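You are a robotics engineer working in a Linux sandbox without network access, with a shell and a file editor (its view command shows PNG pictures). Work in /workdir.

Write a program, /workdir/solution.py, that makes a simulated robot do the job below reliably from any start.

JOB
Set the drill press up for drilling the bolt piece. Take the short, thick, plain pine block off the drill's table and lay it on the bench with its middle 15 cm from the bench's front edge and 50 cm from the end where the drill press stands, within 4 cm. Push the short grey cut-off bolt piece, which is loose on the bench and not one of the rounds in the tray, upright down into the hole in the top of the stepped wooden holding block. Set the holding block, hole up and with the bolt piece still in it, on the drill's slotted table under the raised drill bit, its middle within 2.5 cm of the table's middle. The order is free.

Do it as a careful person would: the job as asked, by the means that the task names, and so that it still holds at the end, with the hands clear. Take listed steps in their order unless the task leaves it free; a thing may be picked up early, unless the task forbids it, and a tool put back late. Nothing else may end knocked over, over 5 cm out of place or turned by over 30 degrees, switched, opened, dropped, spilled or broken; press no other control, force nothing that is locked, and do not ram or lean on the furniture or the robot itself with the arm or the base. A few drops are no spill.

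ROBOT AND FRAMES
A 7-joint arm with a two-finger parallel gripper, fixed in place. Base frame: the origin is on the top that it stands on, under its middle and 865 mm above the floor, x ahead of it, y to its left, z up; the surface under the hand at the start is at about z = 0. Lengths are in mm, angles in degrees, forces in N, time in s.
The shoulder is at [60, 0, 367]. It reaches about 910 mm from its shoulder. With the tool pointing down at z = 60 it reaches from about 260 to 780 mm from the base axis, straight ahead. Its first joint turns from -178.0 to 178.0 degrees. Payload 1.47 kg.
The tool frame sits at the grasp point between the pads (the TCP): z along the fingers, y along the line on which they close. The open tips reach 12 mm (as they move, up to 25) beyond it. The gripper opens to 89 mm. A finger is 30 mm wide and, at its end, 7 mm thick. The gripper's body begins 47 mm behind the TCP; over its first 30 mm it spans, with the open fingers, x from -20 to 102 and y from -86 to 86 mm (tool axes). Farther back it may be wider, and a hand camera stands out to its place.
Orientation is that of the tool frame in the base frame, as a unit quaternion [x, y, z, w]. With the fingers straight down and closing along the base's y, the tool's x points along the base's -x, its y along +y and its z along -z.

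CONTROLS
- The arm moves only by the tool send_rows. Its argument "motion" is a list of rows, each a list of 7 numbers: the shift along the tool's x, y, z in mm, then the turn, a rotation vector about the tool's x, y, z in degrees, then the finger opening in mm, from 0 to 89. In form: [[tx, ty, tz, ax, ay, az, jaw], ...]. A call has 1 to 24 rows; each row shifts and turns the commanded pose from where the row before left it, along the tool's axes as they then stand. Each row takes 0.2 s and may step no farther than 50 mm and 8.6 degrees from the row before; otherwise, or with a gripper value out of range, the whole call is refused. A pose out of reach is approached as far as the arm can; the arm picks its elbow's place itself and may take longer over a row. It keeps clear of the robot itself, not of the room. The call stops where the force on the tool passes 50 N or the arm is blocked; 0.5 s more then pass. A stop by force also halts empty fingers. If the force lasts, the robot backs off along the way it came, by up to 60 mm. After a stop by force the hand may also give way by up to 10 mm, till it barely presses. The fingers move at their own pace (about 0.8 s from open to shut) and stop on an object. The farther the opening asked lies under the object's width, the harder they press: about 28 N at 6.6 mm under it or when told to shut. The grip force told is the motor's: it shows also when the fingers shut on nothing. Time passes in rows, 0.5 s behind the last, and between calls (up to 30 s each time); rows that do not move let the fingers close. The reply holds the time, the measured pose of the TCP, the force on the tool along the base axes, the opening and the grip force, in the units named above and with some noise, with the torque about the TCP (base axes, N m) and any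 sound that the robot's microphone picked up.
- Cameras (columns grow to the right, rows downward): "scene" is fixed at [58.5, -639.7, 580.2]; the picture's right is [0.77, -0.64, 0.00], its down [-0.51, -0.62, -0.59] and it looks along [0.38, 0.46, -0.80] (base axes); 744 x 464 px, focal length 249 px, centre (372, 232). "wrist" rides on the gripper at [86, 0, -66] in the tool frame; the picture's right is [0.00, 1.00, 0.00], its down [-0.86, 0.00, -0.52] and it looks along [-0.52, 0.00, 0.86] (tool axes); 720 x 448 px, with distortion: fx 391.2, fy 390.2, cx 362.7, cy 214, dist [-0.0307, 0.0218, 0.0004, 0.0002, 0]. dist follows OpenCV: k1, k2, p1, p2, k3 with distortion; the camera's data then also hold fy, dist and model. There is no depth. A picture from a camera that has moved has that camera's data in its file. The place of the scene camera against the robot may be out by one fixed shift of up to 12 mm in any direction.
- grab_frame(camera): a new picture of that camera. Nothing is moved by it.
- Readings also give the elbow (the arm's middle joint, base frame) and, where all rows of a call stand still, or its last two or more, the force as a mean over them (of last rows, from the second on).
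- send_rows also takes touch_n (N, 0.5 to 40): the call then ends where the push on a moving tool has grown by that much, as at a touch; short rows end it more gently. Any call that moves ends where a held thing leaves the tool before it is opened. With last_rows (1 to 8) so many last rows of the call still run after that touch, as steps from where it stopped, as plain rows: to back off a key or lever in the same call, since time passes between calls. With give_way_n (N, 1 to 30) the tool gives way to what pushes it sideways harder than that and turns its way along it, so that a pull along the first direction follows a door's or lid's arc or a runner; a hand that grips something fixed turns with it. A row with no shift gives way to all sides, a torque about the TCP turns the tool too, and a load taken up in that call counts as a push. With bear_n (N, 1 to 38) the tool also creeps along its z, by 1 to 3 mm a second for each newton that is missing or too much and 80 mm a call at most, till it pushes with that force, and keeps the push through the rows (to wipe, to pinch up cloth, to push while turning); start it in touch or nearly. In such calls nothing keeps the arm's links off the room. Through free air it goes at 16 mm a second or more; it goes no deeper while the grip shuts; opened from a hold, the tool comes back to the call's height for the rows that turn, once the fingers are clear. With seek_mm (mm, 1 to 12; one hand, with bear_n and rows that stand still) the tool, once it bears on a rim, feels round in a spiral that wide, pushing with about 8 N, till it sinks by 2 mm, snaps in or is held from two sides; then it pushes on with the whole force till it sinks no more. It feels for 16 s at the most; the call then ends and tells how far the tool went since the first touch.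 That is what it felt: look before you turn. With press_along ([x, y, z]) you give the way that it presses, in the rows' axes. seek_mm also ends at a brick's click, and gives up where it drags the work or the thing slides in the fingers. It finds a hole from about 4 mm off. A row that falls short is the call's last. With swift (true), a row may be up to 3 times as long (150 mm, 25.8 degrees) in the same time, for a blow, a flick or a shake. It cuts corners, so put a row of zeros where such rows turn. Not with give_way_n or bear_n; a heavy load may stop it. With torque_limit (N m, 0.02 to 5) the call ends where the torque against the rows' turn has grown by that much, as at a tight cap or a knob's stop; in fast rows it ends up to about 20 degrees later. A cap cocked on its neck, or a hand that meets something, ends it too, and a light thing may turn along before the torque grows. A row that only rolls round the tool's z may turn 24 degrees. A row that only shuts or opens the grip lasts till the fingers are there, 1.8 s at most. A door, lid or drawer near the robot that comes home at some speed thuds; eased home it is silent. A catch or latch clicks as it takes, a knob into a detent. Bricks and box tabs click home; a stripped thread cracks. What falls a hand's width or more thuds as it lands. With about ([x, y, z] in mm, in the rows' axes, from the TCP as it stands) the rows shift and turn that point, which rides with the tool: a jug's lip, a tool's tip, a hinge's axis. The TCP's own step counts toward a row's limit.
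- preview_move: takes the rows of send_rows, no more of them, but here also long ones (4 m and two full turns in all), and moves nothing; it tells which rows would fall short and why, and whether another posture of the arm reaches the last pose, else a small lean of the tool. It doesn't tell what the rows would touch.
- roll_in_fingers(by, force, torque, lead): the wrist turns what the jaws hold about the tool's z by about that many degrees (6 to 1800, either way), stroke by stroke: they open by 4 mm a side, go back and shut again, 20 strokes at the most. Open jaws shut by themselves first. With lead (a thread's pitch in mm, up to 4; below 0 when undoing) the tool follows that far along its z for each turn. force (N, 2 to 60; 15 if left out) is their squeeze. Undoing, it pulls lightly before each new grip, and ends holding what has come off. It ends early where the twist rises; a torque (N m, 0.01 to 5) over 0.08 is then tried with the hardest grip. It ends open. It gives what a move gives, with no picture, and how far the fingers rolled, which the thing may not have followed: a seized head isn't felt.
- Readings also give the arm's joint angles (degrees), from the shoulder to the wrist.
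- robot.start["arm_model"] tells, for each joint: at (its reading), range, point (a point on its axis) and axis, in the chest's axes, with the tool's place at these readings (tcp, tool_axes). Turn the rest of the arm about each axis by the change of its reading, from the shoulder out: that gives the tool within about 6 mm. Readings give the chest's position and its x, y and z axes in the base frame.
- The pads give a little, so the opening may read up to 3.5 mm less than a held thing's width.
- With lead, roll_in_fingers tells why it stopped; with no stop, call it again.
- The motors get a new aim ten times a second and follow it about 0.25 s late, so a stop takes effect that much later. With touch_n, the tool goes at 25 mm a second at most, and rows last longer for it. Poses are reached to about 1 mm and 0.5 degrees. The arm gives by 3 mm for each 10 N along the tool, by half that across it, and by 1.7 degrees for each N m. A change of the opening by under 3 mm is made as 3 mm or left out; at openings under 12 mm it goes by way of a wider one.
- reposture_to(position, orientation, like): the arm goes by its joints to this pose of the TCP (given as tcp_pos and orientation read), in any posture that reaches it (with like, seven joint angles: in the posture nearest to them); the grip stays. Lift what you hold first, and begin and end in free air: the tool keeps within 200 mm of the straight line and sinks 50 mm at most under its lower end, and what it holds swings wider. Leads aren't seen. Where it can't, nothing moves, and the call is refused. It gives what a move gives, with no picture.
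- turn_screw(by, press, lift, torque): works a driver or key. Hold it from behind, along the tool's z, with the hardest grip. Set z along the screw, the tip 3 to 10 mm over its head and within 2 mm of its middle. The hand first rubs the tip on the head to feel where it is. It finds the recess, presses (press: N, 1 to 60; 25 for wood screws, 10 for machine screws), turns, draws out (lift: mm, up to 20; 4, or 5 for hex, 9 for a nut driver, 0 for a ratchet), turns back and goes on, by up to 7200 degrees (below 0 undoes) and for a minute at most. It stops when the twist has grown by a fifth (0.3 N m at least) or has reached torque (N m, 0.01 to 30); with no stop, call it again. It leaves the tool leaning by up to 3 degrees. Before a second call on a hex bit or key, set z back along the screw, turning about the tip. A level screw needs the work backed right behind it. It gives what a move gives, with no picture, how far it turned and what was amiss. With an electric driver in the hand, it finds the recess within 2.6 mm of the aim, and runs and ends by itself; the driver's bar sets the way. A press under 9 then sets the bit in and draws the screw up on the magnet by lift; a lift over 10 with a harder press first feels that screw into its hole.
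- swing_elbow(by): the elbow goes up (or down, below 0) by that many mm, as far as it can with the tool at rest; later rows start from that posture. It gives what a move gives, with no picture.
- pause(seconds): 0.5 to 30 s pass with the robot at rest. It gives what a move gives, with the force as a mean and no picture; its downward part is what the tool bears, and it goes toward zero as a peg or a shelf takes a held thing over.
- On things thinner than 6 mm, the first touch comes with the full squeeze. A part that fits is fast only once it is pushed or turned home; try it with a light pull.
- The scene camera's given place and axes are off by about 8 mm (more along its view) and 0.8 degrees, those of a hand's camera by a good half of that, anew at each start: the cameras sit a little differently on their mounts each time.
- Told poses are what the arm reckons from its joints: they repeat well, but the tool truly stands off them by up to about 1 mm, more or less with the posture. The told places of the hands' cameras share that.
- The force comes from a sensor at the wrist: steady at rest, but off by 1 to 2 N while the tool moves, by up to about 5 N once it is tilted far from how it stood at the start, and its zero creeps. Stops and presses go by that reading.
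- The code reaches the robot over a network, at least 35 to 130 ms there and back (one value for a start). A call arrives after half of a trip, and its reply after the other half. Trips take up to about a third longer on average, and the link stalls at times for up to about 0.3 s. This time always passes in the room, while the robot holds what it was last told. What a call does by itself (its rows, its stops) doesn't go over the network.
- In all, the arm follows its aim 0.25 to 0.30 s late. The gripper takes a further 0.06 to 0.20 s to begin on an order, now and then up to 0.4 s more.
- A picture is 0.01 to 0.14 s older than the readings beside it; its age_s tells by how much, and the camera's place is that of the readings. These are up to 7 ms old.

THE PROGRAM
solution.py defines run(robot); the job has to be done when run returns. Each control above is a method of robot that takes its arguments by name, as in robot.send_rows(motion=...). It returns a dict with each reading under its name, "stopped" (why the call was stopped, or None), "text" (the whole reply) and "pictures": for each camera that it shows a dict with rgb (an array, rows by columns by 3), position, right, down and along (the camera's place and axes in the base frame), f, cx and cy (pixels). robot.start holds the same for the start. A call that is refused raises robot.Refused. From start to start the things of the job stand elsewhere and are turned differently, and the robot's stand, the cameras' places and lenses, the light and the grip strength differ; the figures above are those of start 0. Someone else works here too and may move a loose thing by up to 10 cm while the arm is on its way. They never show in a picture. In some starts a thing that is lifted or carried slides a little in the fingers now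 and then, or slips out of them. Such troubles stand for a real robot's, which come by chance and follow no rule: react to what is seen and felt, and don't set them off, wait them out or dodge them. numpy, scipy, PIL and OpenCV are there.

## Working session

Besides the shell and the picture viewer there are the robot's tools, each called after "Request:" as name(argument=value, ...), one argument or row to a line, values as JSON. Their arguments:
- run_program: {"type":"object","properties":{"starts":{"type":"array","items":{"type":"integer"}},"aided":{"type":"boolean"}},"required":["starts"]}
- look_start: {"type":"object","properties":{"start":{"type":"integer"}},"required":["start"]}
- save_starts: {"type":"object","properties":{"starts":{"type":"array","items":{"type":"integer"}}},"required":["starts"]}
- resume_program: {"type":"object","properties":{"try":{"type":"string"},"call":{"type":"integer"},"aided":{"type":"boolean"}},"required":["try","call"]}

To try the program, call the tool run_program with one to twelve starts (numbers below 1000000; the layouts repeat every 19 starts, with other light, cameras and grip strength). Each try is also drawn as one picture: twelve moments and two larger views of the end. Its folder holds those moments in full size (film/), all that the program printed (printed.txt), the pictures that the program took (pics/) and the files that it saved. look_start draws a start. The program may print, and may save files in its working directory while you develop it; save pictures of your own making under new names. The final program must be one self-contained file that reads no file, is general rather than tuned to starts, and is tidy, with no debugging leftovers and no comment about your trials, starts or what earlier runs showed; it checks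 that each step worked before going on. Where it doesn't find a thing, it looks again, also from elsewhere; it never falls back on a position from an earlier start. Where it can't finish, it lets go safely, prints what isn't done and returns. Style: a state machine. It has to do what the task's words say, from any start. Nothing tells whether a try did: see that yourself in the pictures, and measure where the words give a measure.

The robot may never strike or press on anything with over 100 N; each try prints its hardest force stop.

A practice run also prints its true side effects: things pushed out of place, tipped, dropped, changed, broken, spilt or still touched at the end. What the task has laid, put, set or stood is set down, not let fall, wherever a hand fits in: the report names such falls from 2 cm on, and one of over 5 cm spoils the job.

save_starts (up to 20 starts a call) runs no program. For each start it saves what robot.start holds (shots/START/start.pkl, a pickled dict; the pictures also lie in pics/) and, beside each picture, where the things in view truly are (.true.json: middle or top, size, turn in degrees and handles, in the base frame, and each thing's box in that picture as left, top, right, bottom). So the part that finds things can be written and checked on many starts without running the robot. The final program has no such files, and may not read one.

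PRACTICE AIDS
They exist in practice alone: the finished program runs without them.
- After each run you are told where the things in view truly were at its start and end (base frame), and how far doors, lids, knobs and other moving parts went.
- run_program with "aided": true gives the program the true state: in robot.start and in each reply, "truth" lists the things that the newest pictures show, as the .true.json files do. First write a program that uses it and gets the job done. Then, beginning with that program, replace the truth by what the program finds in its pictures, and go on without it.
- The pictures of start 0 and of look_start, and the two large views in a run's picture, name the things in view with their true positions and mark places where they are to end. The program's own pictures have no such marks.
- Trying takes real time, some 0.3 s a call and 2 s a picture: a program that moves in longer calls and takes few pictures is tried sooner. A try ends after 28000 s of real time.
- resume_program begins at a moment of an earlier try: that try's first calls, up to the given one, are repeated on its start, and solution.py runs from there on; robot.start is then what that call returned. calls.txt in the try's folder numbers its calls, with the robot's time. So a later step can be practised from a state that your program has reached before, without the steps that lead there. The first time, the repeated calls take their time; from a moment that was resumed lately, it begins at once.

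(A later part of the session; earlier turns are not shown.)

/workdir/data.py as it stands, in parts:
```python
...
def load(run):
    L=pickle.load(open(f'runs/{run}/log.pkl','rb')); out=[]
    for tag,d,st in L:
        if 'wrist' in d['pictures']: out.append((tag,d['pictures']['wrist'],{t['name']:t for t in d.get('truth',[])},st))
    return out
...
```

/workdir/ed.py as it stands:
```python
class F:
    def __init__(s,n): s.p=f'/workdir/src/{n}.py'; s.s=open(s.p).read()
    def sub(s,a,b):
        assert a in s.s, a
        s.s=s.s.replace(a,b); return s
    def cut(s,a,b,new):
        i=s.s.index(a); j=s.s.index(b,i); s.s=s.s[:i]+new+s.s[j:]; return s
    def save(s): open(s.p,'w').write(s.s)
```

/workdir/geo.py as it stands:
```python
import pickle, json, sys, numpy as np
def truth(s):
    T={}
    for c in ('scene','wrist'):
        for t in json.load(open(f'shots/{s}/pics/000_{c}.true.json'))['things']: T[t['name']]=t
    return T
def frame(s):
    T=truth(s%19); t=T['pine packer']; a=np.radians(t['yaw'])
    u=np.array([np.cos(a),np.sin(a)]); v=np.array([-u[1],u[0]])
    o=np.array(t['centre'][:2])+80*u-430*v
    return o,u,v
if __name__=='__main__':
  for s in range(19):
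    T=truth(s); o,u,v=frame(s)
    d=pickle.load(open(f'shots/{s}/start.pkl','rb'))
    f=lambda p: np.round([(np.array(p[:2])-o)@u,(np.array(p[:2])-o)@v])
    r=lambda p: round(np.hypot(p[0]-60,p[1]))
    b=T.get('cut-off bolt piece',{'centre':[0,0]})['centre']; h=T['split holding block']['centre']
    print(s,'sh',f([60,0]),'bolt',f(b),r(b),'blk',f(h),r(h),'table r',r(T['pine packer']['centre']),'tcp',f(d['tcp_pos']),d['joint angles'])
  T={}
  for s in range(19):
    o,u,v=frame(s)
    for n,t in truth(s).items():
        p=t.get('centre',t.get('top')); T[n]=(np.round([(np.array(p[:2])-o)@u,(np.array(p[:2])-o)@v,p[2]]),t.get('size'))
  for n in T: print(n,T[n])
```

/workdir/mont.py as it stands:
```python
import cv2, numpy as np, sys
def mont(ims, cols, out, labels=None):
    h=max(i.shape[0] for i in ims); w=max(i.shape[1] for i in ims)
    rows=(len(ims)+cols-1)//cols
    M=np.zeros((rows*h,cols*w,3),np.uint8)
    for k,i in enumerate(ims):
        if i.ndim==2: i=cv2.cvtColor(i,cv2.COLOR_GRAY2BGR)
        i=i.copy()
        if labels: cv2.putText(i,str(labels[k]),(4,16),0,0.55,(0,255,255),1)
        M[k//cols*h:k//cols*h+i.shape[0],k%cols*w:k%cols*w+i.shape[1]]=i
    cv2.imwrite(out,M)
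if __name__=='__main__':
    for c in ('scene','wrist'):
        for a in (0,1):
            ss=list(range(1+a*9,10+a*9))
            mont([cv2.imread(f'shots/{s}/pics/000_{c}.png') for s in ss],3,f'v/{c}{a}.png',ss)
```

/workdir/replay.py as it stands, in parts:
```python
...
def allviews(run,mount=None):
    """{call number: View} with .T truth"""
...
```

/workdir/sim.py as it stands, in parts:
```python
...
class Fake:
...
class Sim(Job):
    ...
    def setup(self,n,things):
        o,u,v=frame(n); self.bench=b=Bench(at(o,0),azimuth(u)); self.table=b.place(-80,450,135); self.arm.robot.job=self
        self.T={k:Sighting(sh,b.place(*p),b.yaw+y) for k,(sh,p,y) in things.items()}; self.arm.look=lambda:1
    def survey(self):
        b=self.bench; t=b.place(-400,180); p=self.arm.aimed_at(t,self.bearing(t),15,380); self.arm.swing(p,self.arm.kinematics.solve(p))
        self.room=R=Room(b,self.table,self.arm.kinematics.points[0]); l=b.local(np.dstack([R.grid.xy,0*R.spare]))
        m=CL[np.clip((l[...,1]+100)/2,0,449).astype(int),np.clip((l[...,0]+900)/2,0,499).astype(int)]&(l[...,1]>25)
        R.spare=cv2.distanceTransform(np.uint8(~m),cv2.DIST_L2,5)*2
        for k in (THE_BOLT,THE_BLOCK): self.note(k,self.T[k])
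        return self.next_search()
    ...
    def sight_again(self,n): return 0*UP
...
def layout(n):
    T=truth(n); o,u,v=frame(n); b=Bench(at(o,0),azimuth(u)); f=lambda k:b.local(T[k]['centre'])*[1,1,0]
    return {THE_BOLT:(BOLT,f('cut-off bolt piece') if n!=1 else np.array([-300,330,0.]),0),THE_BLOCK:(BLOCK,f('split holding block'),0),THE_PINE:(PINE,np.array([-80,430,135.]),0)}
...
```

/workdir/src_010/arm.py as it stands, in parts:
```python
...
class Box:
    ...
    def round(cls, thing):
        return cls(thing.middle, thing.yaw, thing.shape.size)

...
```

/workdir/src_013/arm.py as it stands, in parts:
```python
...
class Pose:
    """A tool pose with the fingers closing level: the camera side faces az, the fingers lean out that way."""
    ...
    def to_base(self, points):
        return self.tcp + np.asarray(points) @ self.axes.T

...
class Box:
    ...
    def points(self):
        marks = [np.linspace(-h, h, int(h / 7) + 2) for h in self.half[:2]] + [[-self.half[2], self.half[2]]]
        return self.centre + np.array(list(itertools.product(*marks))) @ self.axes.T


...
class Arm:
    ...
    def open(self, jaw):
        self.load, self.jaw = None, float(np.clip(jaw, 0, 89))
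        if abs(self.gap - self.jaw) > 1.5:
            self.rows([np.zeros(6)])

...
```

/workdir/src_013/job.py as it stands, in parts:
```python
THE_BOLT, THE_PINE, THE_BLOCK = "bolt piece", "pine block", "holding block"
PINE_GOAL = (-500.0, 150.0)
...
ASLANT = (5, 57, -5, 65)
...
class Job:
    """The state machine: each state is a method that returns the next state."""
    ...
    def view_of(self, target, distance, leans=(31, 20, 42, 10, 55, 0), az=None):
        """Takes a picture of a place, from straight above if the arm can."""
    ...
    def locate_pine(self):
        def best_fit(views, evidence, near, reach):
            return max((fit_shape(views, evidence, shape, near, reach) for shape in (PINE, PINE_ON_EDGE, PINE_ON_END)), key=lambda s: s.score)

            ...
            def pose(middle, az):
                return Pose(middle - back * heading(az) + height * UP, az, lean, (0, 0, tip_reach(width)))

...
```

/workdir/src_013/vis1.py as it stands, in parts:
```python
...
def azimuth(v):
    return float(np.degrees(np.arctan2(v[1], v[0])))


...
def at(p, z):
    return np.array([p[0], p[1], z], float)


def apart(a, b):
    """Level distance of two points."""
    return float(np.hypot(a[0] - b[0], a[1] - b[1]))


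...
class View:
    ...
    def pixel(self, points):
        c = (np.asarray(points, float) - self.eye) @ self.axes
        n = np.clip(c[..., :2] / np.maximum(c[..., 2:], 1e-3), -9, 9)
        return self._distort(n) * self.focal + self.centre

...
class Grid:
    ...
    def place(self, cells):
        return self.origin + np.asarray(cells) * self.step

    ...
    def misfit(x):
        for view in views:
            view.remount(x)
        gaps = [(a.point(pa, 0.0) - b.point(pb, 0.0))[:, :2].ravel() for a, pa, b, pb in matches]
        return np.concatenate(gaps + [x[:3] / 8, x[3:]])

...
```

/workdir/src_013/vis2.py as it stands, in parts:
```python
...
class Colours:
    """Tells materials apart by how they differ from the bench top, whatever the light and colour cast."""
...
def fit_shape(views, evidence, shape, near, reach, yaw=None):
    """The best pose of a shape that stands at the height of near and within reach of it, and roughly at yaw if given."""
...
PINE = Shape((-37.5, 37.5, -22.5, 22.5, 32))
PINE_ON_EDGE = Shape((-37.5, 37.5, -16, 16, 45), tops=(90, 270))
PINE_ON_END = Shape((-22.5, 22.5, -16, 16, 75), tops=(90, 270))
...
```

```bash
cd /workdir && grep -nE "note bolt|!!|==|PIC.*cut|REFUSED|hole" runs/014_start30/trace.txt | sed 's/ pin .* cut/ cut/; s/ spl .*//' | sed -n 9,62p | cut -c1-200; echo; grep -E "note hold|!!|==|PIC.*spl|hole" runs/014_start45/trace.txt | sed 's/PIC .* spl/ spl/' | sed -n 10,36p | cut -c1-150; grep -B2 -A2 REFUSED runs/014_start37/trace.txt | cut -c1-260
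```

```text
17:24 PIC  cut [ 591. -206.   14.] y-154 t0
18:25 reposture_to REFUSED it found no way there; nothing moved [314.40175538167597, -97.85687715951867, 297.93435339645083] [-21.1 -55.2  -0.  167.9   0.   52.3  -0.1]
22:   note bolt piece [-215.7  471.2    0. ] y0.0 s1.00 [10.  10.  26.6]
24:== find_bolt
31:36 PIC  cut [-215.8  472.1   14. ] y-154 t0
33:39 PIC  cut [-215.8  472.1   14. ] y-154 t0
35:42 PIC  cut [-215.8  472.1   14. ] y-154 t0
36:   note bolt piece [-214.9  471.4    0. ] y0.0 s1.00 [10.  10.  26.6]
37:== pick_up
48:54 PIC  cut [-215.8  472.1   14. ] y-154 t0
49:   note bolt piece [-215.3  472.1    0. ] y0.0 s0.79 [10.  10.  26.6]
52:58 PIC  cut [-215.8  472.1   14. ] y-154 t0
53:   note bolt piece [-195.9  472.7    0. ] y0.0 s0.39 [10.  10.  26.6]
54:!! pick_up: the bolt piece has moved
55:== recover
57:== find_bolt
71:74 PIC  cut [-215.8  472.1   14. ] y-154 t0
73:77 PIC  cut [-215.8  472.1   14. ] y-154 t0
75:80 PIC  cut [-215.8  472.1   14. ] y-154 t0
76:   note bolt piece [-214.9  471.8    0. ] y0.0 s1.00 [10.  10.  26.6]
77:== pick_up
89:93 PIC  cut [-215.8  472.1   14. ] y-154 t0
90:   note bolt piece [-215.8  472.4    0. ] y0.0 s0.85 [10.  10.  26.6]
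93:97 PIC  cut [-215.8  472.1   14. ] y-154 t0
94:!! pick_up: the bolt piece is no longer where it was
95:== recover
97:== find_bolt
108:110 PIC  cut [-215.8  472.1   14. ] y-154 t0
110:113 PIC  cut [-215.8  472.1   14. ] y-154 t0
112:116 PIC  cut [-215.8  472.1   14. ] y-154 t0
113:   note bolt piece [-214.7  471.5    0. ] y0.0 s1.00 [10.  10.  26.6]
114:== pick_up
121:124 PIC  cut [-215.8  472.1   14. ] y-154 t0
122:   note bolt piece [-214.6  471.9    0. ] y0.0 s0.78 [10.  10.  26.6]
125:128 PIC  cut [-215.8  472.1   14. ] y-154 t0
126:   note bolt piece [-214.5  472.     0. ] y0.0 s0.76 [10.  10.  26.6]
130:== insert_bolt
135:137 PIC  cut [-285.7   52.9   86. ] y136 t15
136:   hole (array([-259.3,   43.5,   46.5]), 'err(out,aside)', array([ 0.3, -0.3]))
138:140 PIC  cut [-274.4   48.8   69. ] y135 t15
139:   hole (array([-258.9,   42.8,   46.5]), 'err(out,aside)', array([ 1. , -0.8]))
150:== press_bolt
158:159 PIC  cut [-262.3   45.3   36. ] y124 t0
160:== find_pine
172:== pick_up
184:== put_down
196:!! put_down: the pine block slipped out of the fingers
197:== recover
200:== find_pine
211:== find_block
213:209 PIC  cut [-262.3   45.3   36. ] y124 t0
215:== pick_up
222:217 PIC  cut [-262.3   45.3   36. ] y124 t0
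226:221 PIC  cut [-262.3   45.3   36. ] y124 t0

27  spl [ 490. -410.   23.] y-45 t0
   note holding block [-188.6  201.8    0. ] y-45.2 s0.98 [173.   48.   46.5]
== find_bolt
30  spl [-191.9  203.3   23. ] y-45 t0
   note holding block [-191.6  203.9    0. ] y-46.0 s0.83 [173.   48.   46.5]
33  spl [-191.9  203.3   23. ] y-45 t0
36  spl [-191.9  203.3   23. ] y-45 t0
39  spl [-191.9  203.3   23. ] y-45 t0
== pick_up
43  spl [-171.   293.9   23. ] y-42 t0
47  spl [-171.   293.9   23. ] y-42 t0
== insert_bolt
53  spl [-171.   293.9   23. ] y-42 t0
   hole None
!! insert_bolt: the hole is not where the holding block was
== recover
== insert_bolt
56  spl [-171.   293.9   23. ] y-42 t0
59  spl [-171.   293.9   23. ] y-42 t0
   note holding block [-170.   293.8    0. ] y-44.0 s0.76 [173.   48.   46.5]
62  spl [-171.   293.9   23. ] y-42 t0
   hole (array([-165.1,  293.1,   46.5]), 'err(out,aside)', array([0.4, 0.5]))
65  spl [-171.   293.9   23. ] y-42 t0
   hole (array([-164.9,  292.9,   46.5]), 'err(out,aside)', array([0.5, 0.3]))
== press_bolt
79  spl [-173.2  291.8   23. ] y-42 t0
   note holding block [-173.4  292.3    0. ] y-43.4 s0.78 [173.   48.   46.5]
22 repo 0  t26 [ 280.3 -307.2  278.2] az-54 l15 F [-0.1 -0.5  0.1] g 88.8 0.1 [-54 -24   0 154   0  35   0] 
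24 PIC  pin [ 658. -332.  151.] y-45 t0 cut [ 404. -342.   14.] y165 t0 spl [ 283. -401.   23.] y-45 t0
25 reposture_to REFUSED it found no way there; nothing moved [314.34586168104414, -92.77852525151461, 297.46756333823964] [-20.  -55.8  -0.  168.2   0.   52.5  -0.1]
26 send 9  t30 [314.2 -92.7 297.2] az-20 l15 F [-0.4 -0.1  0.2] g 88.8 0.2 [-13 -56  -7 168  -8  53   7] 
28 PIC  pin [ 658. -332.  151.] y-45 t0 cut [ 404. -342.   14.] y165 t0 spl [ 283. -401.   23.] y-45 t0
```

```bash
cd /workdir && cat t6.py; sed -n '49,52p;91,93p;123,125p' runs/014_start30/trace.txt | cut -c1-170; python - <<'E'
import pickle,cv2,numpy as np
s,L=pickle.load(open('runs/014_start30/log.pkl','rb'))
im=[L[n-1][2]['pictures']['wrist']['rgb'][100:448,150:570] for n in (58,97,128)]
cv2.imwrite('v/a.png',np.hstack(im)[...,::-1])
E
```

```text
from replay import *
import sys
run=sys.argv[1]; ns=[int(a) for a in sys.argv[2:]]
V=allviews(run); vs=list(V.values()); C=Colours(vs[:8])
from mont import mont
ims=[]
for n in ns:
    v=V[n]; b=np.array(v.T['cut-off bolt piece']['centre']); p=v.pixel(b).astype(int)
    for lv in (.4,.55):
        for s in grey_spots(v,C,b[2]+9,lv):
            if apart(s.place(b[2]+9),b)<20: print(n,lv,'err',s.place(b[2]+9)-b,'w %.1f l %.1f'%(s.width,s.length),s.alone,'view ang %.0f'%np.degrees(np.arctan2(apart(v.eye,b),v.eye[2]-b[2])))
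    im=np.pad(v.picture['rgb'][...,::-1],((60,60),(60,60),(0,0)))[p[1]:p[1]+120,p[0]:p[0]+120]
    pa=np.pad(C.paleness(v),60)[p[1]:p[1]+120,p[0]:p[0]+120]
    ims.append(np.vstack([cv2.resize((255*(im/255.)**.6).astype(np.uint8),None,fx=3,fy=3),cv2.applyColorMap(cv2.resize(np.uint8(np.clip(pa*255,0,255)),None,fx=3,fy=3),cv2.COLORMAP_JET)]))
mont(ims,min(len(ims),4),'v/l.png',ns)
   note bolt piece [-215.3  472.1    0. ] y0.0 s0.79 [10.  10.  26.6]
55 send 1  t72 [-218.2  474.    85. ] az104 l-20 F [-0.1 -0.4 -0.2] g 31.3 0.0 [   7   40  -25  114   -7   20 -109] 
56 send 9 {'touch_n': 8} t75 [-217.   473.3   40.5] az104 l-20 F [-0.2 -0.2 -0.2] g 31.3 0.0 [   5   46  -23  112   -7   15 -107] 
58 PIC  pin [-79.  431.6 151. ] y-45 t0 cut [-215.8  472.1   14. ] y-154 t0 spl [-265.1   43.9   23. ] y-45 t0
94 send 1  t120 [-218.5  472.8   85.2] az129 l-20 F [-0.1  0.1 -0.1] g 31.3 0.0 [   2   37  -21  121   -1    8 -141] 
95 send 9 {'touch_n': 8} t122 [-218.2  473.3   40.1] az129 l-20 F [-0.2  0.   0. ] g 31.3 0.1 [   0   44  -18  118    0    3 -140] 
97 PIC  pin [-79.  431.6 151. ] y-45 t0 cut [-215.8  472.1   14. ] y-154 t0 spl [-265.1   43.9   23. ] y-45 t0
125 send 1  t160 [-217.2  468.    85. ] az4 l30 F [-0.3  0.   0.2] g 32.0 0.1 [-54  40  29 127   0  -8 -38] 
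126 send 9 {'touch_n': 8} t163 [-218.3  468.7   40.8] az3 l30 F [0.  0.1 0.2] g 32.0 0.1 [-50  47  25 124  -1 -13 -39] 
128 PIC  pin [-79.  431.6 151. ] y-45 t0 cut [-215.8  472.1   14. ] y-154 t0 spl [-265.1   43.9   23. ] y-45 t0
```

View /workdir/v/a.png

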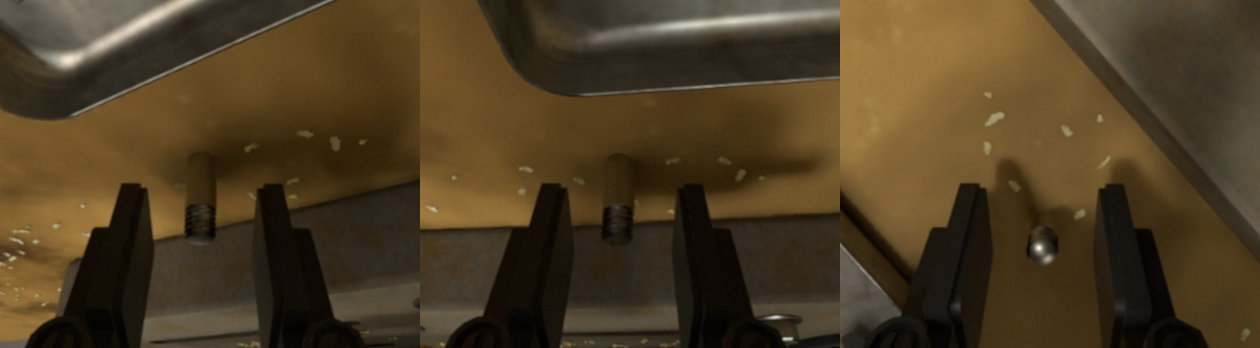

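```bash
cd /workdir && python - <<'E'
from ed import F
f=F('job')
f.sub('''    def views_of_table(self):''','''    def second_view(self, target, distance):
        """Another picture of a place, at a slant to the last one."""
        return self.view_of(target, distance, [lean for lean in ASLANT if abs(lean - self.arm.pose.lean) > 20])

    def views_of_table(self):''')
f.sub("self.view_of(place, 190, [lean for lean in ASLANT if abs(lean - self.arm.pose.lean) > 20])\n        second","self.second_view(place, 190)\n        second")
f.sub('''            pine = best_fit([view], self.colours.pine, place, 260)
''','''            pine = best_fit([view], self.colours.pine, place, 260)
            aslant = pine.score > 0.6 and self.second_view(pine.middle, 300)
            if aslant:
                pine = best_fit([view, aslant], self.colours.pine, pine.middle, 70)
''')
f.sub('''        self.sight_again(t.name)
        self.room.things[t.name].yaw''','''        if t.name != THE_BOLT:
            self.sight_again(t.name)
        self.room.things[t.name].yaw''')
f.save()
E
cat > t20.py <<'E'
from sim import *
for n in range(19):
    r=Fake(n); j=Sim(r); j.setup(n,layout(n)); j.survey(); g=j.bench.place(*PINE_GOAL)
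    o=[]
    for d in ((0,0),(20,0),(-20,0)):
        p=g+j.bench.u*d[0]
        a=j.view_of(g,330); e1=j.arm.pose.to_base(j.arm.eye)-p; l1=j.arm.pose.lean
        b=j.second_view(p,300); e2=j.arm.pose.to_base(j.arm.eye)-p
        o.append((a,b,round(l1),round(j.arm.pose.lean),round(np.degrees(np.arccos(min(1,e1@e2/np.linalg.norm(e1)/np.linalg.norm(e2)))))))
    print(n,round(apart(g,j.arm.kinematics.points[0])),o)
E
python t20.py; cat replay.py
```

```text
0 350 [(1, 1, 10, 57, 42), (1, 1, 10, 57, 40), (1, 1, 10, 57, 45)]
1 340 [(1, 1, 10, 57, 42), (1, 1, 10, 57, 40), (1, 1, 10, 65, 52)]
2 390 [(1, 1, 20, -5, 25), (1, 1, 20, -5, 28), (1, 1, 20, -5, 22)]
3 340 [(1, 1, 10, 57, 42), (1, 1, 10, 57, 40), (1, 1, 10, 65, 52)]
4 290 [(1, 1, 10, 65, 50), (1, 1, 10, 65, 47), (1, 1, 10, 57, 46)]
5 340 [(1, 1, 10, 57, 42), (1, 1, 10, 57, 40), (1, 1, 10, 65, 52)]
6 390 [(1, 1, 20, -5, 25), (1, 1, 20, -5, 28), (1, 1, 20, -5, 22)]
7 290 [(1, 1, 10, 65, 50), (1, 1, 10, 65, 47), (1, 1, 10, 57, 46)]
8 241 [(1, 1, 0, 57, 45), (1, 1, 0, 57, 48), (1, 1, 0, 57, 48)]
9 340 [(1, 1, 10, 57, 42), (1, 1, 10, 57, 40), (1, 1, 10, 57, 45)]
10 341 [(1, 1, 10, 57, 42), (1, 1, 10, 57, 40), (1, 1, 10, 65, 52)]
11 255 [(1, 1, 0, 57, 45), (1, 1, 0, 57, 48), (1, 1, 0, 57, 48)]
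12 301 [(1, 1, 10, 65, 50), (1, 1, 10, 65, 48), (1, 1, 10, 65, 53)]
13 340 [(1, 1, 10, 57, 42), (1, 1, 10, 57, 40), (1, 1, 10, 65, 52)]
14 390 [(1, 1, 20, -5, 25), (1, 1, 20, -5, 28), (1, 1, 20, -5, 22)]
15 423 [(1, 1, 20, -5, 25), (1, 1, 20, -5, 28), (1, 1, 20, -5, 22)]
16 423 [(1, 1, 20, -5, 25), (1, 1, 20, -5, 28), (1, 1, 20, -5, 22)]
17 301 [(1, 1, 10, 65, 50), (1, 1, 10, 65, 48), (1, 1, 10, 65, 53)]
18 255 [(1, 1, 0, 57, 45), (1, 1, 0, 57, 48), (1, 1, 0, 57, 48)]
"""replay(run, ncalls) -> Job whose robot returned the logged replies (stops when the call kind differs or at ncalls)"""
import pickle, numpy as np
exec(''.join(open(f'/workdir/src/{n}.py').read() for n in('vis1','vis2','arm','job')))
np.set_printoptions(precision=1,suppress=True,linewidth=200)
class End(BaseException): pass
class Rep:
    class Refused(Exception): pass
    def __init__(s,run,n): s.start,s.log=pickle.load(open(f'/workdir/runs/{run}/log.pkl','rb')); s.i=0; s.n=min(n,len(s.log))
    def __getattr__(s,name):
        def f(**k):
            if s.i>=s.n or s.log[s.i][0]!=name: raise End()
            s.i+=1; d=s.log[s.i-1][2]
            if isinstance(d,str): raise s.Refused(d)
            return d
        return f
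def replay(run,n=10**6):
    r=Rep(run,n); j=Job(r)
    try: j.run()
    except End: pass
    return j
def allviews(run,mount=None):
    """{call number: View} with .T truth"""
    import re,ast
    if mount is None: mount=np.array(ast.literal_eval(re.search(r'mount (\[.*?\])',open(f'/workdir/runs/{run}/trace.txt').read()).group(1)))
    st,log=pickle.load(open(f'/workdir/runs/{run}/log.pkl','rb')); out={}
    for i,(name,k,d) in enumerate(log):
        if name=='grab_frame' and 'wrist' in d['pictures']:
            v=View(d['pictures']['wrist'],np.array(st['tcp_pos']),Rotation.from_quat(st['orientation']).as_matrix(),st['finger_gap'],mount); v.T={t['name']:t for t in d.get('truth',[])}; out[i+1]=v
        elif not isinstance(d,str) and 'tcp_pos' in d: st=d
    return out
if __name__=='__main__':
    import sys; from mont import mont
    V=allviews(sys.argv[1],np.zeros(6)); ns=[int(a) for a in sys.argv[2:]]
    mont([(255*(V[n].picture['rgb'][...,::-1]/255.)**.75).astype(np.uint8) for n in ns],min(len(ns),2 if len(ns)<5 else 3),'v/l.png',ns)
```

```bash
cd /workdir && python - <<'E'
from ed import F
f=F('job')
f.cut("    def second_view(self","    def views_of_table(self):","")
f.sub("self.second_view(place, 190)\n        second","self.view_of(place, 190, [lean for lean in ASLANT if abs(lean - self.arm.pose.lean) > 20])\n        second")
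f.sub('''            aslant = pine.score > 0.6 and self.second_view(pine.middle, 300)
            if aslant:
                pine = best_fit([view, aslant], self.colours.pine, pine.middle, 70)
''','''            across = np.copysign(110, (pine.middle - view.eye) @ self.bench.v) * self.bench.v
            second = pine.score > 0.6 and self.view_of(pine.middle + across, 330)
            if second:
                pine = best_fit([view, second], self.colours.pine, pine.middle, 70)
''')
f.sub('''    def locate_pine(self):
''','''    def locate_pine(self):
        """Finds the pine block anew, in two pictures, as one outline does not tell which way up it is."""
''')
f.save()
E
cat > t21.py <<'E'
from replay import *
V=allviews('014_start37'); C=Colours(list(V.values())[:8]); ns=[n for n in V if n>=144 and 'pine packer' in V[n].T and V[n].eye[2]>200]
t=at(V[144].T['pine packer']['centre'],0)
for n in ns: print(n,V[n].eye-t,V[n].pixel(t))
for a in (144,217):
  for b in ns:
    if 80<apart(V[a].eye,V[b].eye)<220: print(a,b,[round(fit_shape([V[a],V[b]],C.pine,s,t,70).score,2) for s in (PINE,PINE_ON_EDGE,PINE_ON_END)])
E
python t21.py; sed -n 75,180p src/vis1.py; awk 'length>140{print FILENAME": "FNR": "length}' src/{vis1,vis2,arm,job}.py; cat build.sh
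```

```text
144 [  75.3 -157.   280.5] [361.9 216.9]
154 [ 34.  -29.6 206.7] [383.1 310.9]
161 [  54.6 -125.4  306.8] [359.7 231.6]
164 [ 120.7 -172.2  330.7] [385.9 454.9]
203 [356.9 -58.3 375.5] [ 387.5 2598.1]
209 [408.9  -4.  390.4] [1007.8 1374.2]
217 [  73.8 -159.3  281.3] [360.6 218.6]
228 [ 141.9 -153.9  306.2] [399.7 300. ]
238 [ 43.7 -27.5 206.1] [371.7 295.9]
246 [  91.6 -156.9  280.6] [372.9 224.1]
257 [  89.3 -149.1  280.2] [374.6 216.5]
265 [ 28.9  14.5 204.5] [322.  252.7]
271 [  90.1 -147.1  281. ] [376.6 215.5]
281 [ 146.9 -152.5  306.1] [402.5 301.3]
292 [ 159.2 -134.5  306.6] [415.5 296.2]
144 154 [0.97, 0.63, 0.68]
144 238 [0.96, 0.68, 0.65]
144 265 [0.96, 0.47, 0.48]
144 292 [0.96, 0.75, 0.72]
217 154 [0.97, 0.63, 0.68]
217 238 [0.97, 0.7, 0.65]
217 265 [0.96, 0.46, 0.48]
217 292 [0.97, 0.74, 0.72]
    def _distort(self, n):
        k1, k2, p1, p2, k3 = self.dist
        x, y = n[..., 0], n[..., 1]
        r = np.minimum(x * x + y * y, 4.0)
        s = 1 + r * (k1 + r * (k2 + r * k3))
        return np.stack([x * s + 2 * p1 * x * y + p2 * (r + 2 * x * x),
                         y * s + p1 * (r + 2 * y * y) + 2 * p2 * x * y], -1)

    def pixel(self, points):
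        c = (np.asarray(points, float) - self.eye) @ self.axes
        n = np.clip(c[..., :2] / np.maximum(c[..., 2:], 1e-3), -9, 9)
        return self._distort(n) * self.focal + self.centre

    def ray(self, pixels):
        seen = (np.asarray(pixels, float) - self.centre) / self.focal
        n = seen
        for _ in range(4):
            n = n + seen - self._distort(n)
        return np.concatenate([n, np.ones_like(n[..., :1])], -1) @ self.axes.T

    def point(self, pixels, z):
        """Where the rays of these pixels meet the level plane at height z."""
        d = self.ray(pixels)
        return self.eye + d * (z - self.eye[2]) / np.minimum(d[..., 2:], -1e-3)

    def outline(self, points):
        """Mask of the convex hull of these points."""
        mask = np.zeros(self.light.shape, np.uint8)
        hull = cv2.convexHull(np.round(self.pixel(points) * 8).astype(np.int32))
        return cv2.fillConvexPoly(mask, hull, 1, shift=3) > 0

    def unhidden(self, margin=2.0):
        """Mask of the pixels that the fingers do not cover."""
        mask = np.ones(self.light.shape, bool)
        tip = tip_reach(self.gap)
        for side in (-1, 1):
            finger = [(x * (15 + margin), side * (self.gap / 2 + y), z) for x in (-1, 1)
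                      for y, z in ((-margin, tip + margin), (8 + margin, tip + margin), (-margin, tip - 70), (22 + margin, tip - 70))]
            mask &= ~self.outline(self.tcp + np.array(finger) @ self.tool.T)
        return mask


class Grid:
    """A square, level raster round a point, for pictures redrawn as seen from straight above."""

    def __init__(self, middle, half, step):
        self.step = step
        self.size = 2 * int(half / step) + 1
        self.origin = np.asarray(middle[:2], float) - self.size // 2 * step
        self.xy = self.place(np.dstack(np.meshgrid(np.arange(self.size), np.arange(self.size))))

    def place(self, cells):
        return self.origin + np.asarray(cells) * self.step

    def cell(self, points):
        return (np.asarray(points)[..., :2] - self.origin) / self.step

    def draw(self, view, z, *images):
        px = view.pixel(np.dstack([self.xy, np.full(self.xy.shape[:2], z)])).astype(np.float32)
        return [cv2.remap(np.asarray(image, np.float32), px, None, cv2.INTER_LINEAR) for image in images]


def match_patches(first, second, usable, half=20, reach=20):
    """Pairs of cells at which two level redrawings show the same patch of the bench."""
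    pairs = []
    border = half + reach
    for row, col in itertools.product(range(border, len(first) - border, half), repeat=2):
        if not usable[row, col]:
            continue
        patch = first[row - half:row + half + 1, col - half:col + half + 1]
        around = second[row - border:row + border + 1, col - border:col + border + 1]
        score = cv2.matchTemplate(around, patch, cv2.TM_CCOEFF_NORMED)
        _, best, _, (x, y) = cv2.minMaxLoc(score)
        if best > 0.55 and 0 < x < 2 * reach and 0 < y < 2 * reach:
            fine = [(b - a) / (2 * (2 * best - a - b) + 1e-9)
                    for a, b in ((score[y, x - 1], score[y, x + 1]), (score[y - 1, x], score[y + 1, x]))]
            pairs.append([(col, row), (col + x - reach + fine[0], row + y - reach + fine[1])])
    return np.array(pairs).reshape(-1, 2, 2)


def calibrate(views, middle, wood, mount):
    """The camera mount with which all views agree on the bench's grain, and the misfit in mm."""
    grid = Grid(middle, 320, 1.0)
    maps = []
    for view in views:
        bare = (blur(view.warmth, 3) > 0.7 * wood) & view.unhidden(7)
        light, seen = grid.draw(view, 0.0, view.light, bare)
        maps.append((blur(light, 1.0) - blur(light, 5.0), cv2.blur(seen, (55, 55)) > 0.995))
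    matches = []
    for (a, (grain_a, seen_a)), (b, (grain_b, seen_b)) in itertools.combinations(zip(views, maps), 2):
        cells = match_patches(grain_a, grain_b, seen_a & seen_b)
        places = np.concatenate([grid.place(cells), np.zeros((len(cells), 2, 1))], -1)
        matches.append((a, a.pixel(places[:, 0]), b, b.pixel(places[:, 1])))

    def misfit(x):
        for view in views:
            view.remount(x)
        gaps = [(a.point(pa, 0.0) - b.point(pb, 0.0))[:, :2].ravel() for a, pa, b, pb in matches]
        return np.concatenate(gaps + [x[:3] / 8, x[3:]])

    for scale in (3.0, 0.4):
        fit = least_squares(misfit, mount, loss="cauchy", f_scale=scale)
        mount = fit.x
    misfit(mount)
    return mount, len(fit.fun) // 2, float(np.median(np.abs(fit.fun)))
src/arm.py: 73: 141
src/arm.py: 87: 150
src/arm.py: 228: 143
src/job.py: 146: 142
src/job.py: 245: 142
src/job.py: 340: 146
src/job.py: 444: 152
src/job.py: 559: 142
#!/bin/bash
# build.sh [dev] [extra]
cd /workdir; cat src/vis1.py src/vis2.py src/arm.py src/job.py > solution.py
for f in "$@"; do cat src/$f.py >> solution.py; done
python -m py_compile solution.py && wc -l solution.py
```

```bash
cd /workdir; sed -n 192,196p runs/014_start30/trace.txt | cut -c1-170; python -m black --version; python -m pyflakes --version; awk 'length>120{print FILENAME":"FNR":"$0}' src/{vis1,vis2,arm}.py; awk 'length>120' src/job.py | wc -l
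```

```text
190 repo 0  t256 [-361.   238.4  158.8] az-113 l57 F [ 0.1 -0.1 -0.6] g 44.9 26.9 [ 65  61 -72 152   8  26 100] 
191 repo 0  t258 [-430.3  174.3  145.1] az-135 l57 F [-0.3  0.1 -0.9] g 44.9 27.2 [ 58  54 -71 154   2  37 115] 
192 repo 0  t259 [-500.5  174.4   75. ] az-136 l57 F [-0.1 -0.4 -0.7] g 44.9 27.2 [ 54  52 -53 160   2  29 130] 
193 send 8 {'touch_n': 6} t260 [-500.   174.4   57.9] az-136 l57 F [0.3 0.8 2.1] g 34.0 1.8 [ 50  55 -49 158   4  27 131] stopped in row 6: the force on the tool changed 
!! put_down: the pine block slipped out of the fingers
src/vis1.py:112:                      for y, z in ((-margin, tip + margin), (8 + margin, tip + margin), (-margin, tip - 70), (22 + margin, tip - 70))]
src/vis2.py:97:            rim += [(x, y, z, 0, side) for y, side in ((y0, -1), (y1, 1)) for x in np.linspace(x0 + 5, x1 - 5, 18 // len(faces))]
src/vis2.py:99:            rim += [(side * self.size[0] / 2, y, z, side, 0) for y in np.linspace(y0 + 5, y1 - 5, int((y1 - y0) / 4) + 1)]
src/vis2.py:134:    """The best pose of a shape that stands at the height of near and within reach of it, and roughly at yaw if given."""
src/vis2.py:247:    inner, outer = (cv2.filter2D(np.float32(evidence) * seen, -1, mask) / cv2.filter2D(seen, -1, mask).clip(0.6 * mask.sum())
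src/arm.py:73:            if joints is not None and min(82 - abs(joints[2]), joints[3] - 38, 169 - joints[3], 74 - abs(joints[4]), joints[5] + 91) > spare:
src/arm.py:87:    half += [(x, y, z) for y in (0, 12, 24) for x, z in ((45, -75), (60, -70), (75, -64), (90, -62), (104, -62), (112, -75), (120, -88), (100, -102))]
src/arm.py:196:        self.gap, self.squeeze, self.joints = reply["finger_gap"], reply["grasp_force"], np.array(reply["joint angles"], float)
src/arm.py:197:        self.pose = Pose(self.tcp, azimuth(self.tool[:, 1]) + 90, np.degrees(np.arctan2(self.tool[2, 0], -self.tool[2, 2])))
src/arm.py:228:            steps = [np.r_[Rotation.from_rotvec(-turn * i / count, degrees=True).apply(shift @ self.tool), turn] / count for i in range(count)]
33
python3.13: No module named black
python3.13: No module named pyflakes
```

```bash
cd /workdir && rm -rf src_014 && cp -r src src_014 && python - <<'E'
from ed import F
f=F('vis1')
f.s='''"""Sets a drill press up for drilling a bolt piece.

The bolt piece goes into the holding block, the pine block from the drill's table to its place on the bench, and the
holding block onto the table. The parts of this file: pictures and what is found in them, the arm and the room around
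it, and the state machine Job. Lengths are in mm, angles in degrees, forces in N, places in the robot's base frame.
"""
'''+f.s
f.sub('''        for side in (-1, 1):
            finger = [(x * (15 + margin), side * (self.gap / 2 + y), z) for x in (-1, 1)
                      for y, z in ((-margin, tip + margin), (8 + margin, tip + margin), (-margin, tip - 70), (22 + margin, tip - 70))]
''','''        profile = (-margin, tip + margin), (8 + margin, tip + margin), (-margin, tip - 70), (22 + margin, tip - 70)
        for side in (-1, 1):
            finger = [(x * (15 + margin), side * (self.gap / 2 + y), z) for x in (-1, 1) for y, z in profile]
''')
f.sub("agree on the bench's grain, and the misfit in mm.","agree on the bench's grain, the number of matches, and their misfit.")
f.save()
f=F('vis2')
f.sub('''            rim += [(x, y, z, 0, side) for y, side in ((y0, -1), (y1, 1)) for x in np.linspace(x0 + 5, x1 - 5, 18 // len(faces))]
''','''            xs = np.linspace(x0 + 5, x1 - 5, 18 // len(faces))
            rim += [(x, y, z, 0, side) for y, side in ((y0, -1), (y1, 1)) for x in xs]
''')
f.sub('''            rim += [(side * self.size[0] / 2, y, z, side, 0) for y in np.linspace(y0 + 5, y1 - 5, int((y1 - y0) / 4) + 1)]
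''','''            ys = np.linspace(y0 + 5, y1 - 5, int((y1 - y0) / 4) + 1)
            rim += [(side * self.size[0] / 2, y, z, side, 0) for y in ys]
''')
f.sub("The best pose of a shape that stands at the height of near and within reach of it, and roughly at yaw if given.","The best pose of a shape that stands at the height of near, within reach of it and roughly at yaw if given.")
f.sub("-1, mask) / cv2.filter2D(seen, -1, mask).clip(0.6 * mask.sum())\n","-1, mask)\n                    / cv2.filter2D(seen, -1, mask).clip(0.6 * mask.sum())\n")
f.save()
f=F('arm')
f.sub('''            if joints is not None and min(82 - abs(joints[2]), joints[3] - 38, 169 - joints[3], 74 - abs(joints[4]), joints[5] + 91) > spare:
                return joints
        return None
''','''            if joints is not None and self.leeway(*joints[2:6]) > spare:
                return joints
        return None

    def leeway(self, upper_twist, elbow, lower_twist, wrist):
        """How far these joints are from the bounds of the usual posture."""
        return min(82 - abs(upper_twist), elbow - 38, self.high[3] - elbow, 74 - abs(lower_twist), wrist + 91)
''')
f.sub('''    half += [(x, y, z) for y in (0, 12, 24) for x, z in ((45, -75), (60, -70), (75, -64), (90, -62), (104, -62), (112, -75), (120, -88), (100, -102))]
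''','''    camera = (45, -75), (60, -70), (75, -64), (90, -62), (104, -62), (112, -75), (120, -88), (100, -102)
    half += [(x, y, z) for y in (0, 12, 24) for x, z in camera]
''')
f.sub('''        self.gap, self.squeeze, self.joints = reply["finger_gap"], reply["grasp_force"], np.array(reply["joint angles"], float)
        self.pose = Pose(self.tcp, azimuth(self.tool[:, 1]) + 90, np.degrees(np.arctan2(self.tool[2, 0], -self.tool[2, 2])))
''','''        self.gap, self.squeeze = reply["finger_gap"], reply["grasp_force"]
        self.joints = np.array(reply["joint angles"], float)
        lean = np.degrees(np.arctan2(self.tool[2, 0], -self.tool[2, 2]))
        self.pose = Pose(self.tcp, azimuth(self.tool[:, 1]) + 90, lean)
''')
f.sub('''            steps = [np.r_[Rotation.from_rotvec(-turn * i / count, degrees=True).apply(shift @ self.tool), turn] / count for i in range(count)]
''','''            turned = (Rotation.from_rotvec(-turn * i / count, degrees=True) for i in range(count))
            steps = [np.r_[so_far.apply(shift @ self.tool), turn] / count for so_far in turned]
''')
f.save()
E
awk 'length>120{print FNR":"$0}' src/job.py
```

```text
72:        return (all(abs(wrap(p.az - self.bearing(p.tcp))) < 160 and self.clearance(p, gap, ignore) >= margin for p in poses)
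104:            poses += [half.moved(20 * UP + reach * heading(azimuth(goal.tcp - start.tcp) + 90)) for reach in (-150, -80, 80, 150)]
116:                    heapq.heappush(queue, (cost + arm.span(pose, goal), next(order), cost, None, pose, leg[1], moves + leg[2]))
136:        for lean, twist in sorted(itertools.product(leans, TWISTS[:9]), key=lambda c: 10 * leans.index(c[0]) + abs(c[1])):
138:            if (on_table(target) or self.room.shows(pose.to_base(self.arm.eye), target)) and self.feasible([pose], 89, margin=20):
146:        views = [self.view_of(self.table + 16 * UP, 270, leans, self.bench.yaw + side) for side, leans in ((35, (66, 60)), (5, (60, 56, 68)))]
175:        searches = [state for name, state in ((THE_BOLT, self.find_bolt), (THE_PINE, self.find_pine)) if name not in self.done]
195:        for place, twist, lean, distance in (((-120, 450, 100), 0, 60, 430), ((-320, 450, 0), 0, 35, 340), ((-310, 300, 0), 80, 0, 360),
196:                                             ((-290, 250, 0), 0, 50, 280), ((-310, 250, 0), -80, 0, 360), ((-400, 180, 0), 0, 15, 380),
199:            poses = (arm.aimed_at(target, self.bearing(target) + twist, lean + more, distance) for more in (0, -8, 8, -16, 16, -24))
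212:        block = max((fit_shape([v], colours.deal, BLOCK, self.bench.place(-330, 300), 330) for v in views[-6:]), key=lambda s: s.score)
218:            self.note(THE_BOLT, Sighting(BOLT, at(max(places, key=lambda p: sum(apart(p, q) < 6 for q in places)), 0), 0))
245:            return max((fit_shape(views, evidence, shape, near, reach) for shape in (PINE, PINE_ON_EDGE, PINE_ON_END)), key=lambda s: s.score)
267:            evidence = self.colours.bright if on_table(thing.middle) else self.colours.pine if name == THE_PINE else self.colours.deal
297:        """Places, with their bearings, that are free for a shape so turned from the bearing; first roomy ones at this reach."""
302:        return [(p, self.bearing(p)) for p in places if any(self.free_places(name, shape, [p], [self.bearing(p) + turn], 25))][:40]
305:        """Transfers to any of the goals (place, turn); grips are (lean, the finger tips' way short of the middle, their height)."""
307:        turns = sorted((0, 180, 90, 270), key=lambda t: (t % 180, abs(wrap(thing.yaw + t - self.bearing(thing.middle)))))
317:                yield from (Transfer(name, width, grip, pose(place, yaw + end), then, skew) for place, yaw in goals for end in ends)
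337:            grip = Pose(thing.middle + back * topward + height * UP, azimuth(-lean * topward), lean, (0, 0, tip_reach(width)))
340:                yield from (Transfer(name, width, grip, Pose(place, yaw, lean - 90 * np.sign(lean), sole), self.put_down) for place, yaw in goals)
402:            return self.transfer.then if self.transfer.setbacks < 4 else self.put_back if self.transfer.setbacks < 6 else None
431:        aslant = (standing or lying) and self.view_of(place, 190, [lean for lean in ASLANT if abs(lean - self.arm.pose.lean) > 20])
443:            spots = [s.place(15) for s in grey_spots(view, self.colours) if s.alone or self.room.beside_clutter([s.place(15)])[0] > 3]
444:            spots += [s.place(z + 8) for *_, z in BLOCK.faces[:2] for s in grey_spots(view, self.colours, z, 0.55) if self.support(s.place(z + 8)) == z]
461:        return self.choose(self.rightings(THE_BOLT, BOLT, [(58, -1.5, 13.7), (54, -1.5, 13.1)]), self.asides(THE_BOLT, grips))
466:            poses = [Pose(hole + rise * UP, az, lean + tilt, (0, 0, 25)) for tilt, rise in ((0, 22), (INSERTION_TILT, 32))]
477:                    grip = Pose(bolt.middle + (16 - abs(lean) / 15) * UP, self.bearing(bolt.middle) + twist, lean, (-lean / 3.2, 0, 25))
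478:                    if self.clearance(grip, 32, THE_BOLT) > 7 and self.room.shows(hover(grip).to_base(self.arm.eye), bolt.middle):
505:        arm.rows([(0, 0, 0, 0, -INSERTION_TILT / 8, 0)] * 8 + [np.zeros(6)] * 3, bear_n=3, about=foot.tolist(), press_along=shank.tolist())
522:        for az, lean in itertools.product([arm.pose.az] + [self.bearing(top) + twist for twist in TWISTS], (0, 10, 20, 30)):
541:        tops = [find_bolt_top(view, self.colours, block.middle + (SEATED_HEIGHT - 1) * UP, 10) for view in views if block.shape is BLOCK]
559:            grips = [(lean, back, height + 2) for lean, back in ((57, 6), (62, 2), (57, 14), (66, 6), (62, 18), (70, 10), (70, 22), (75, 24))]
```

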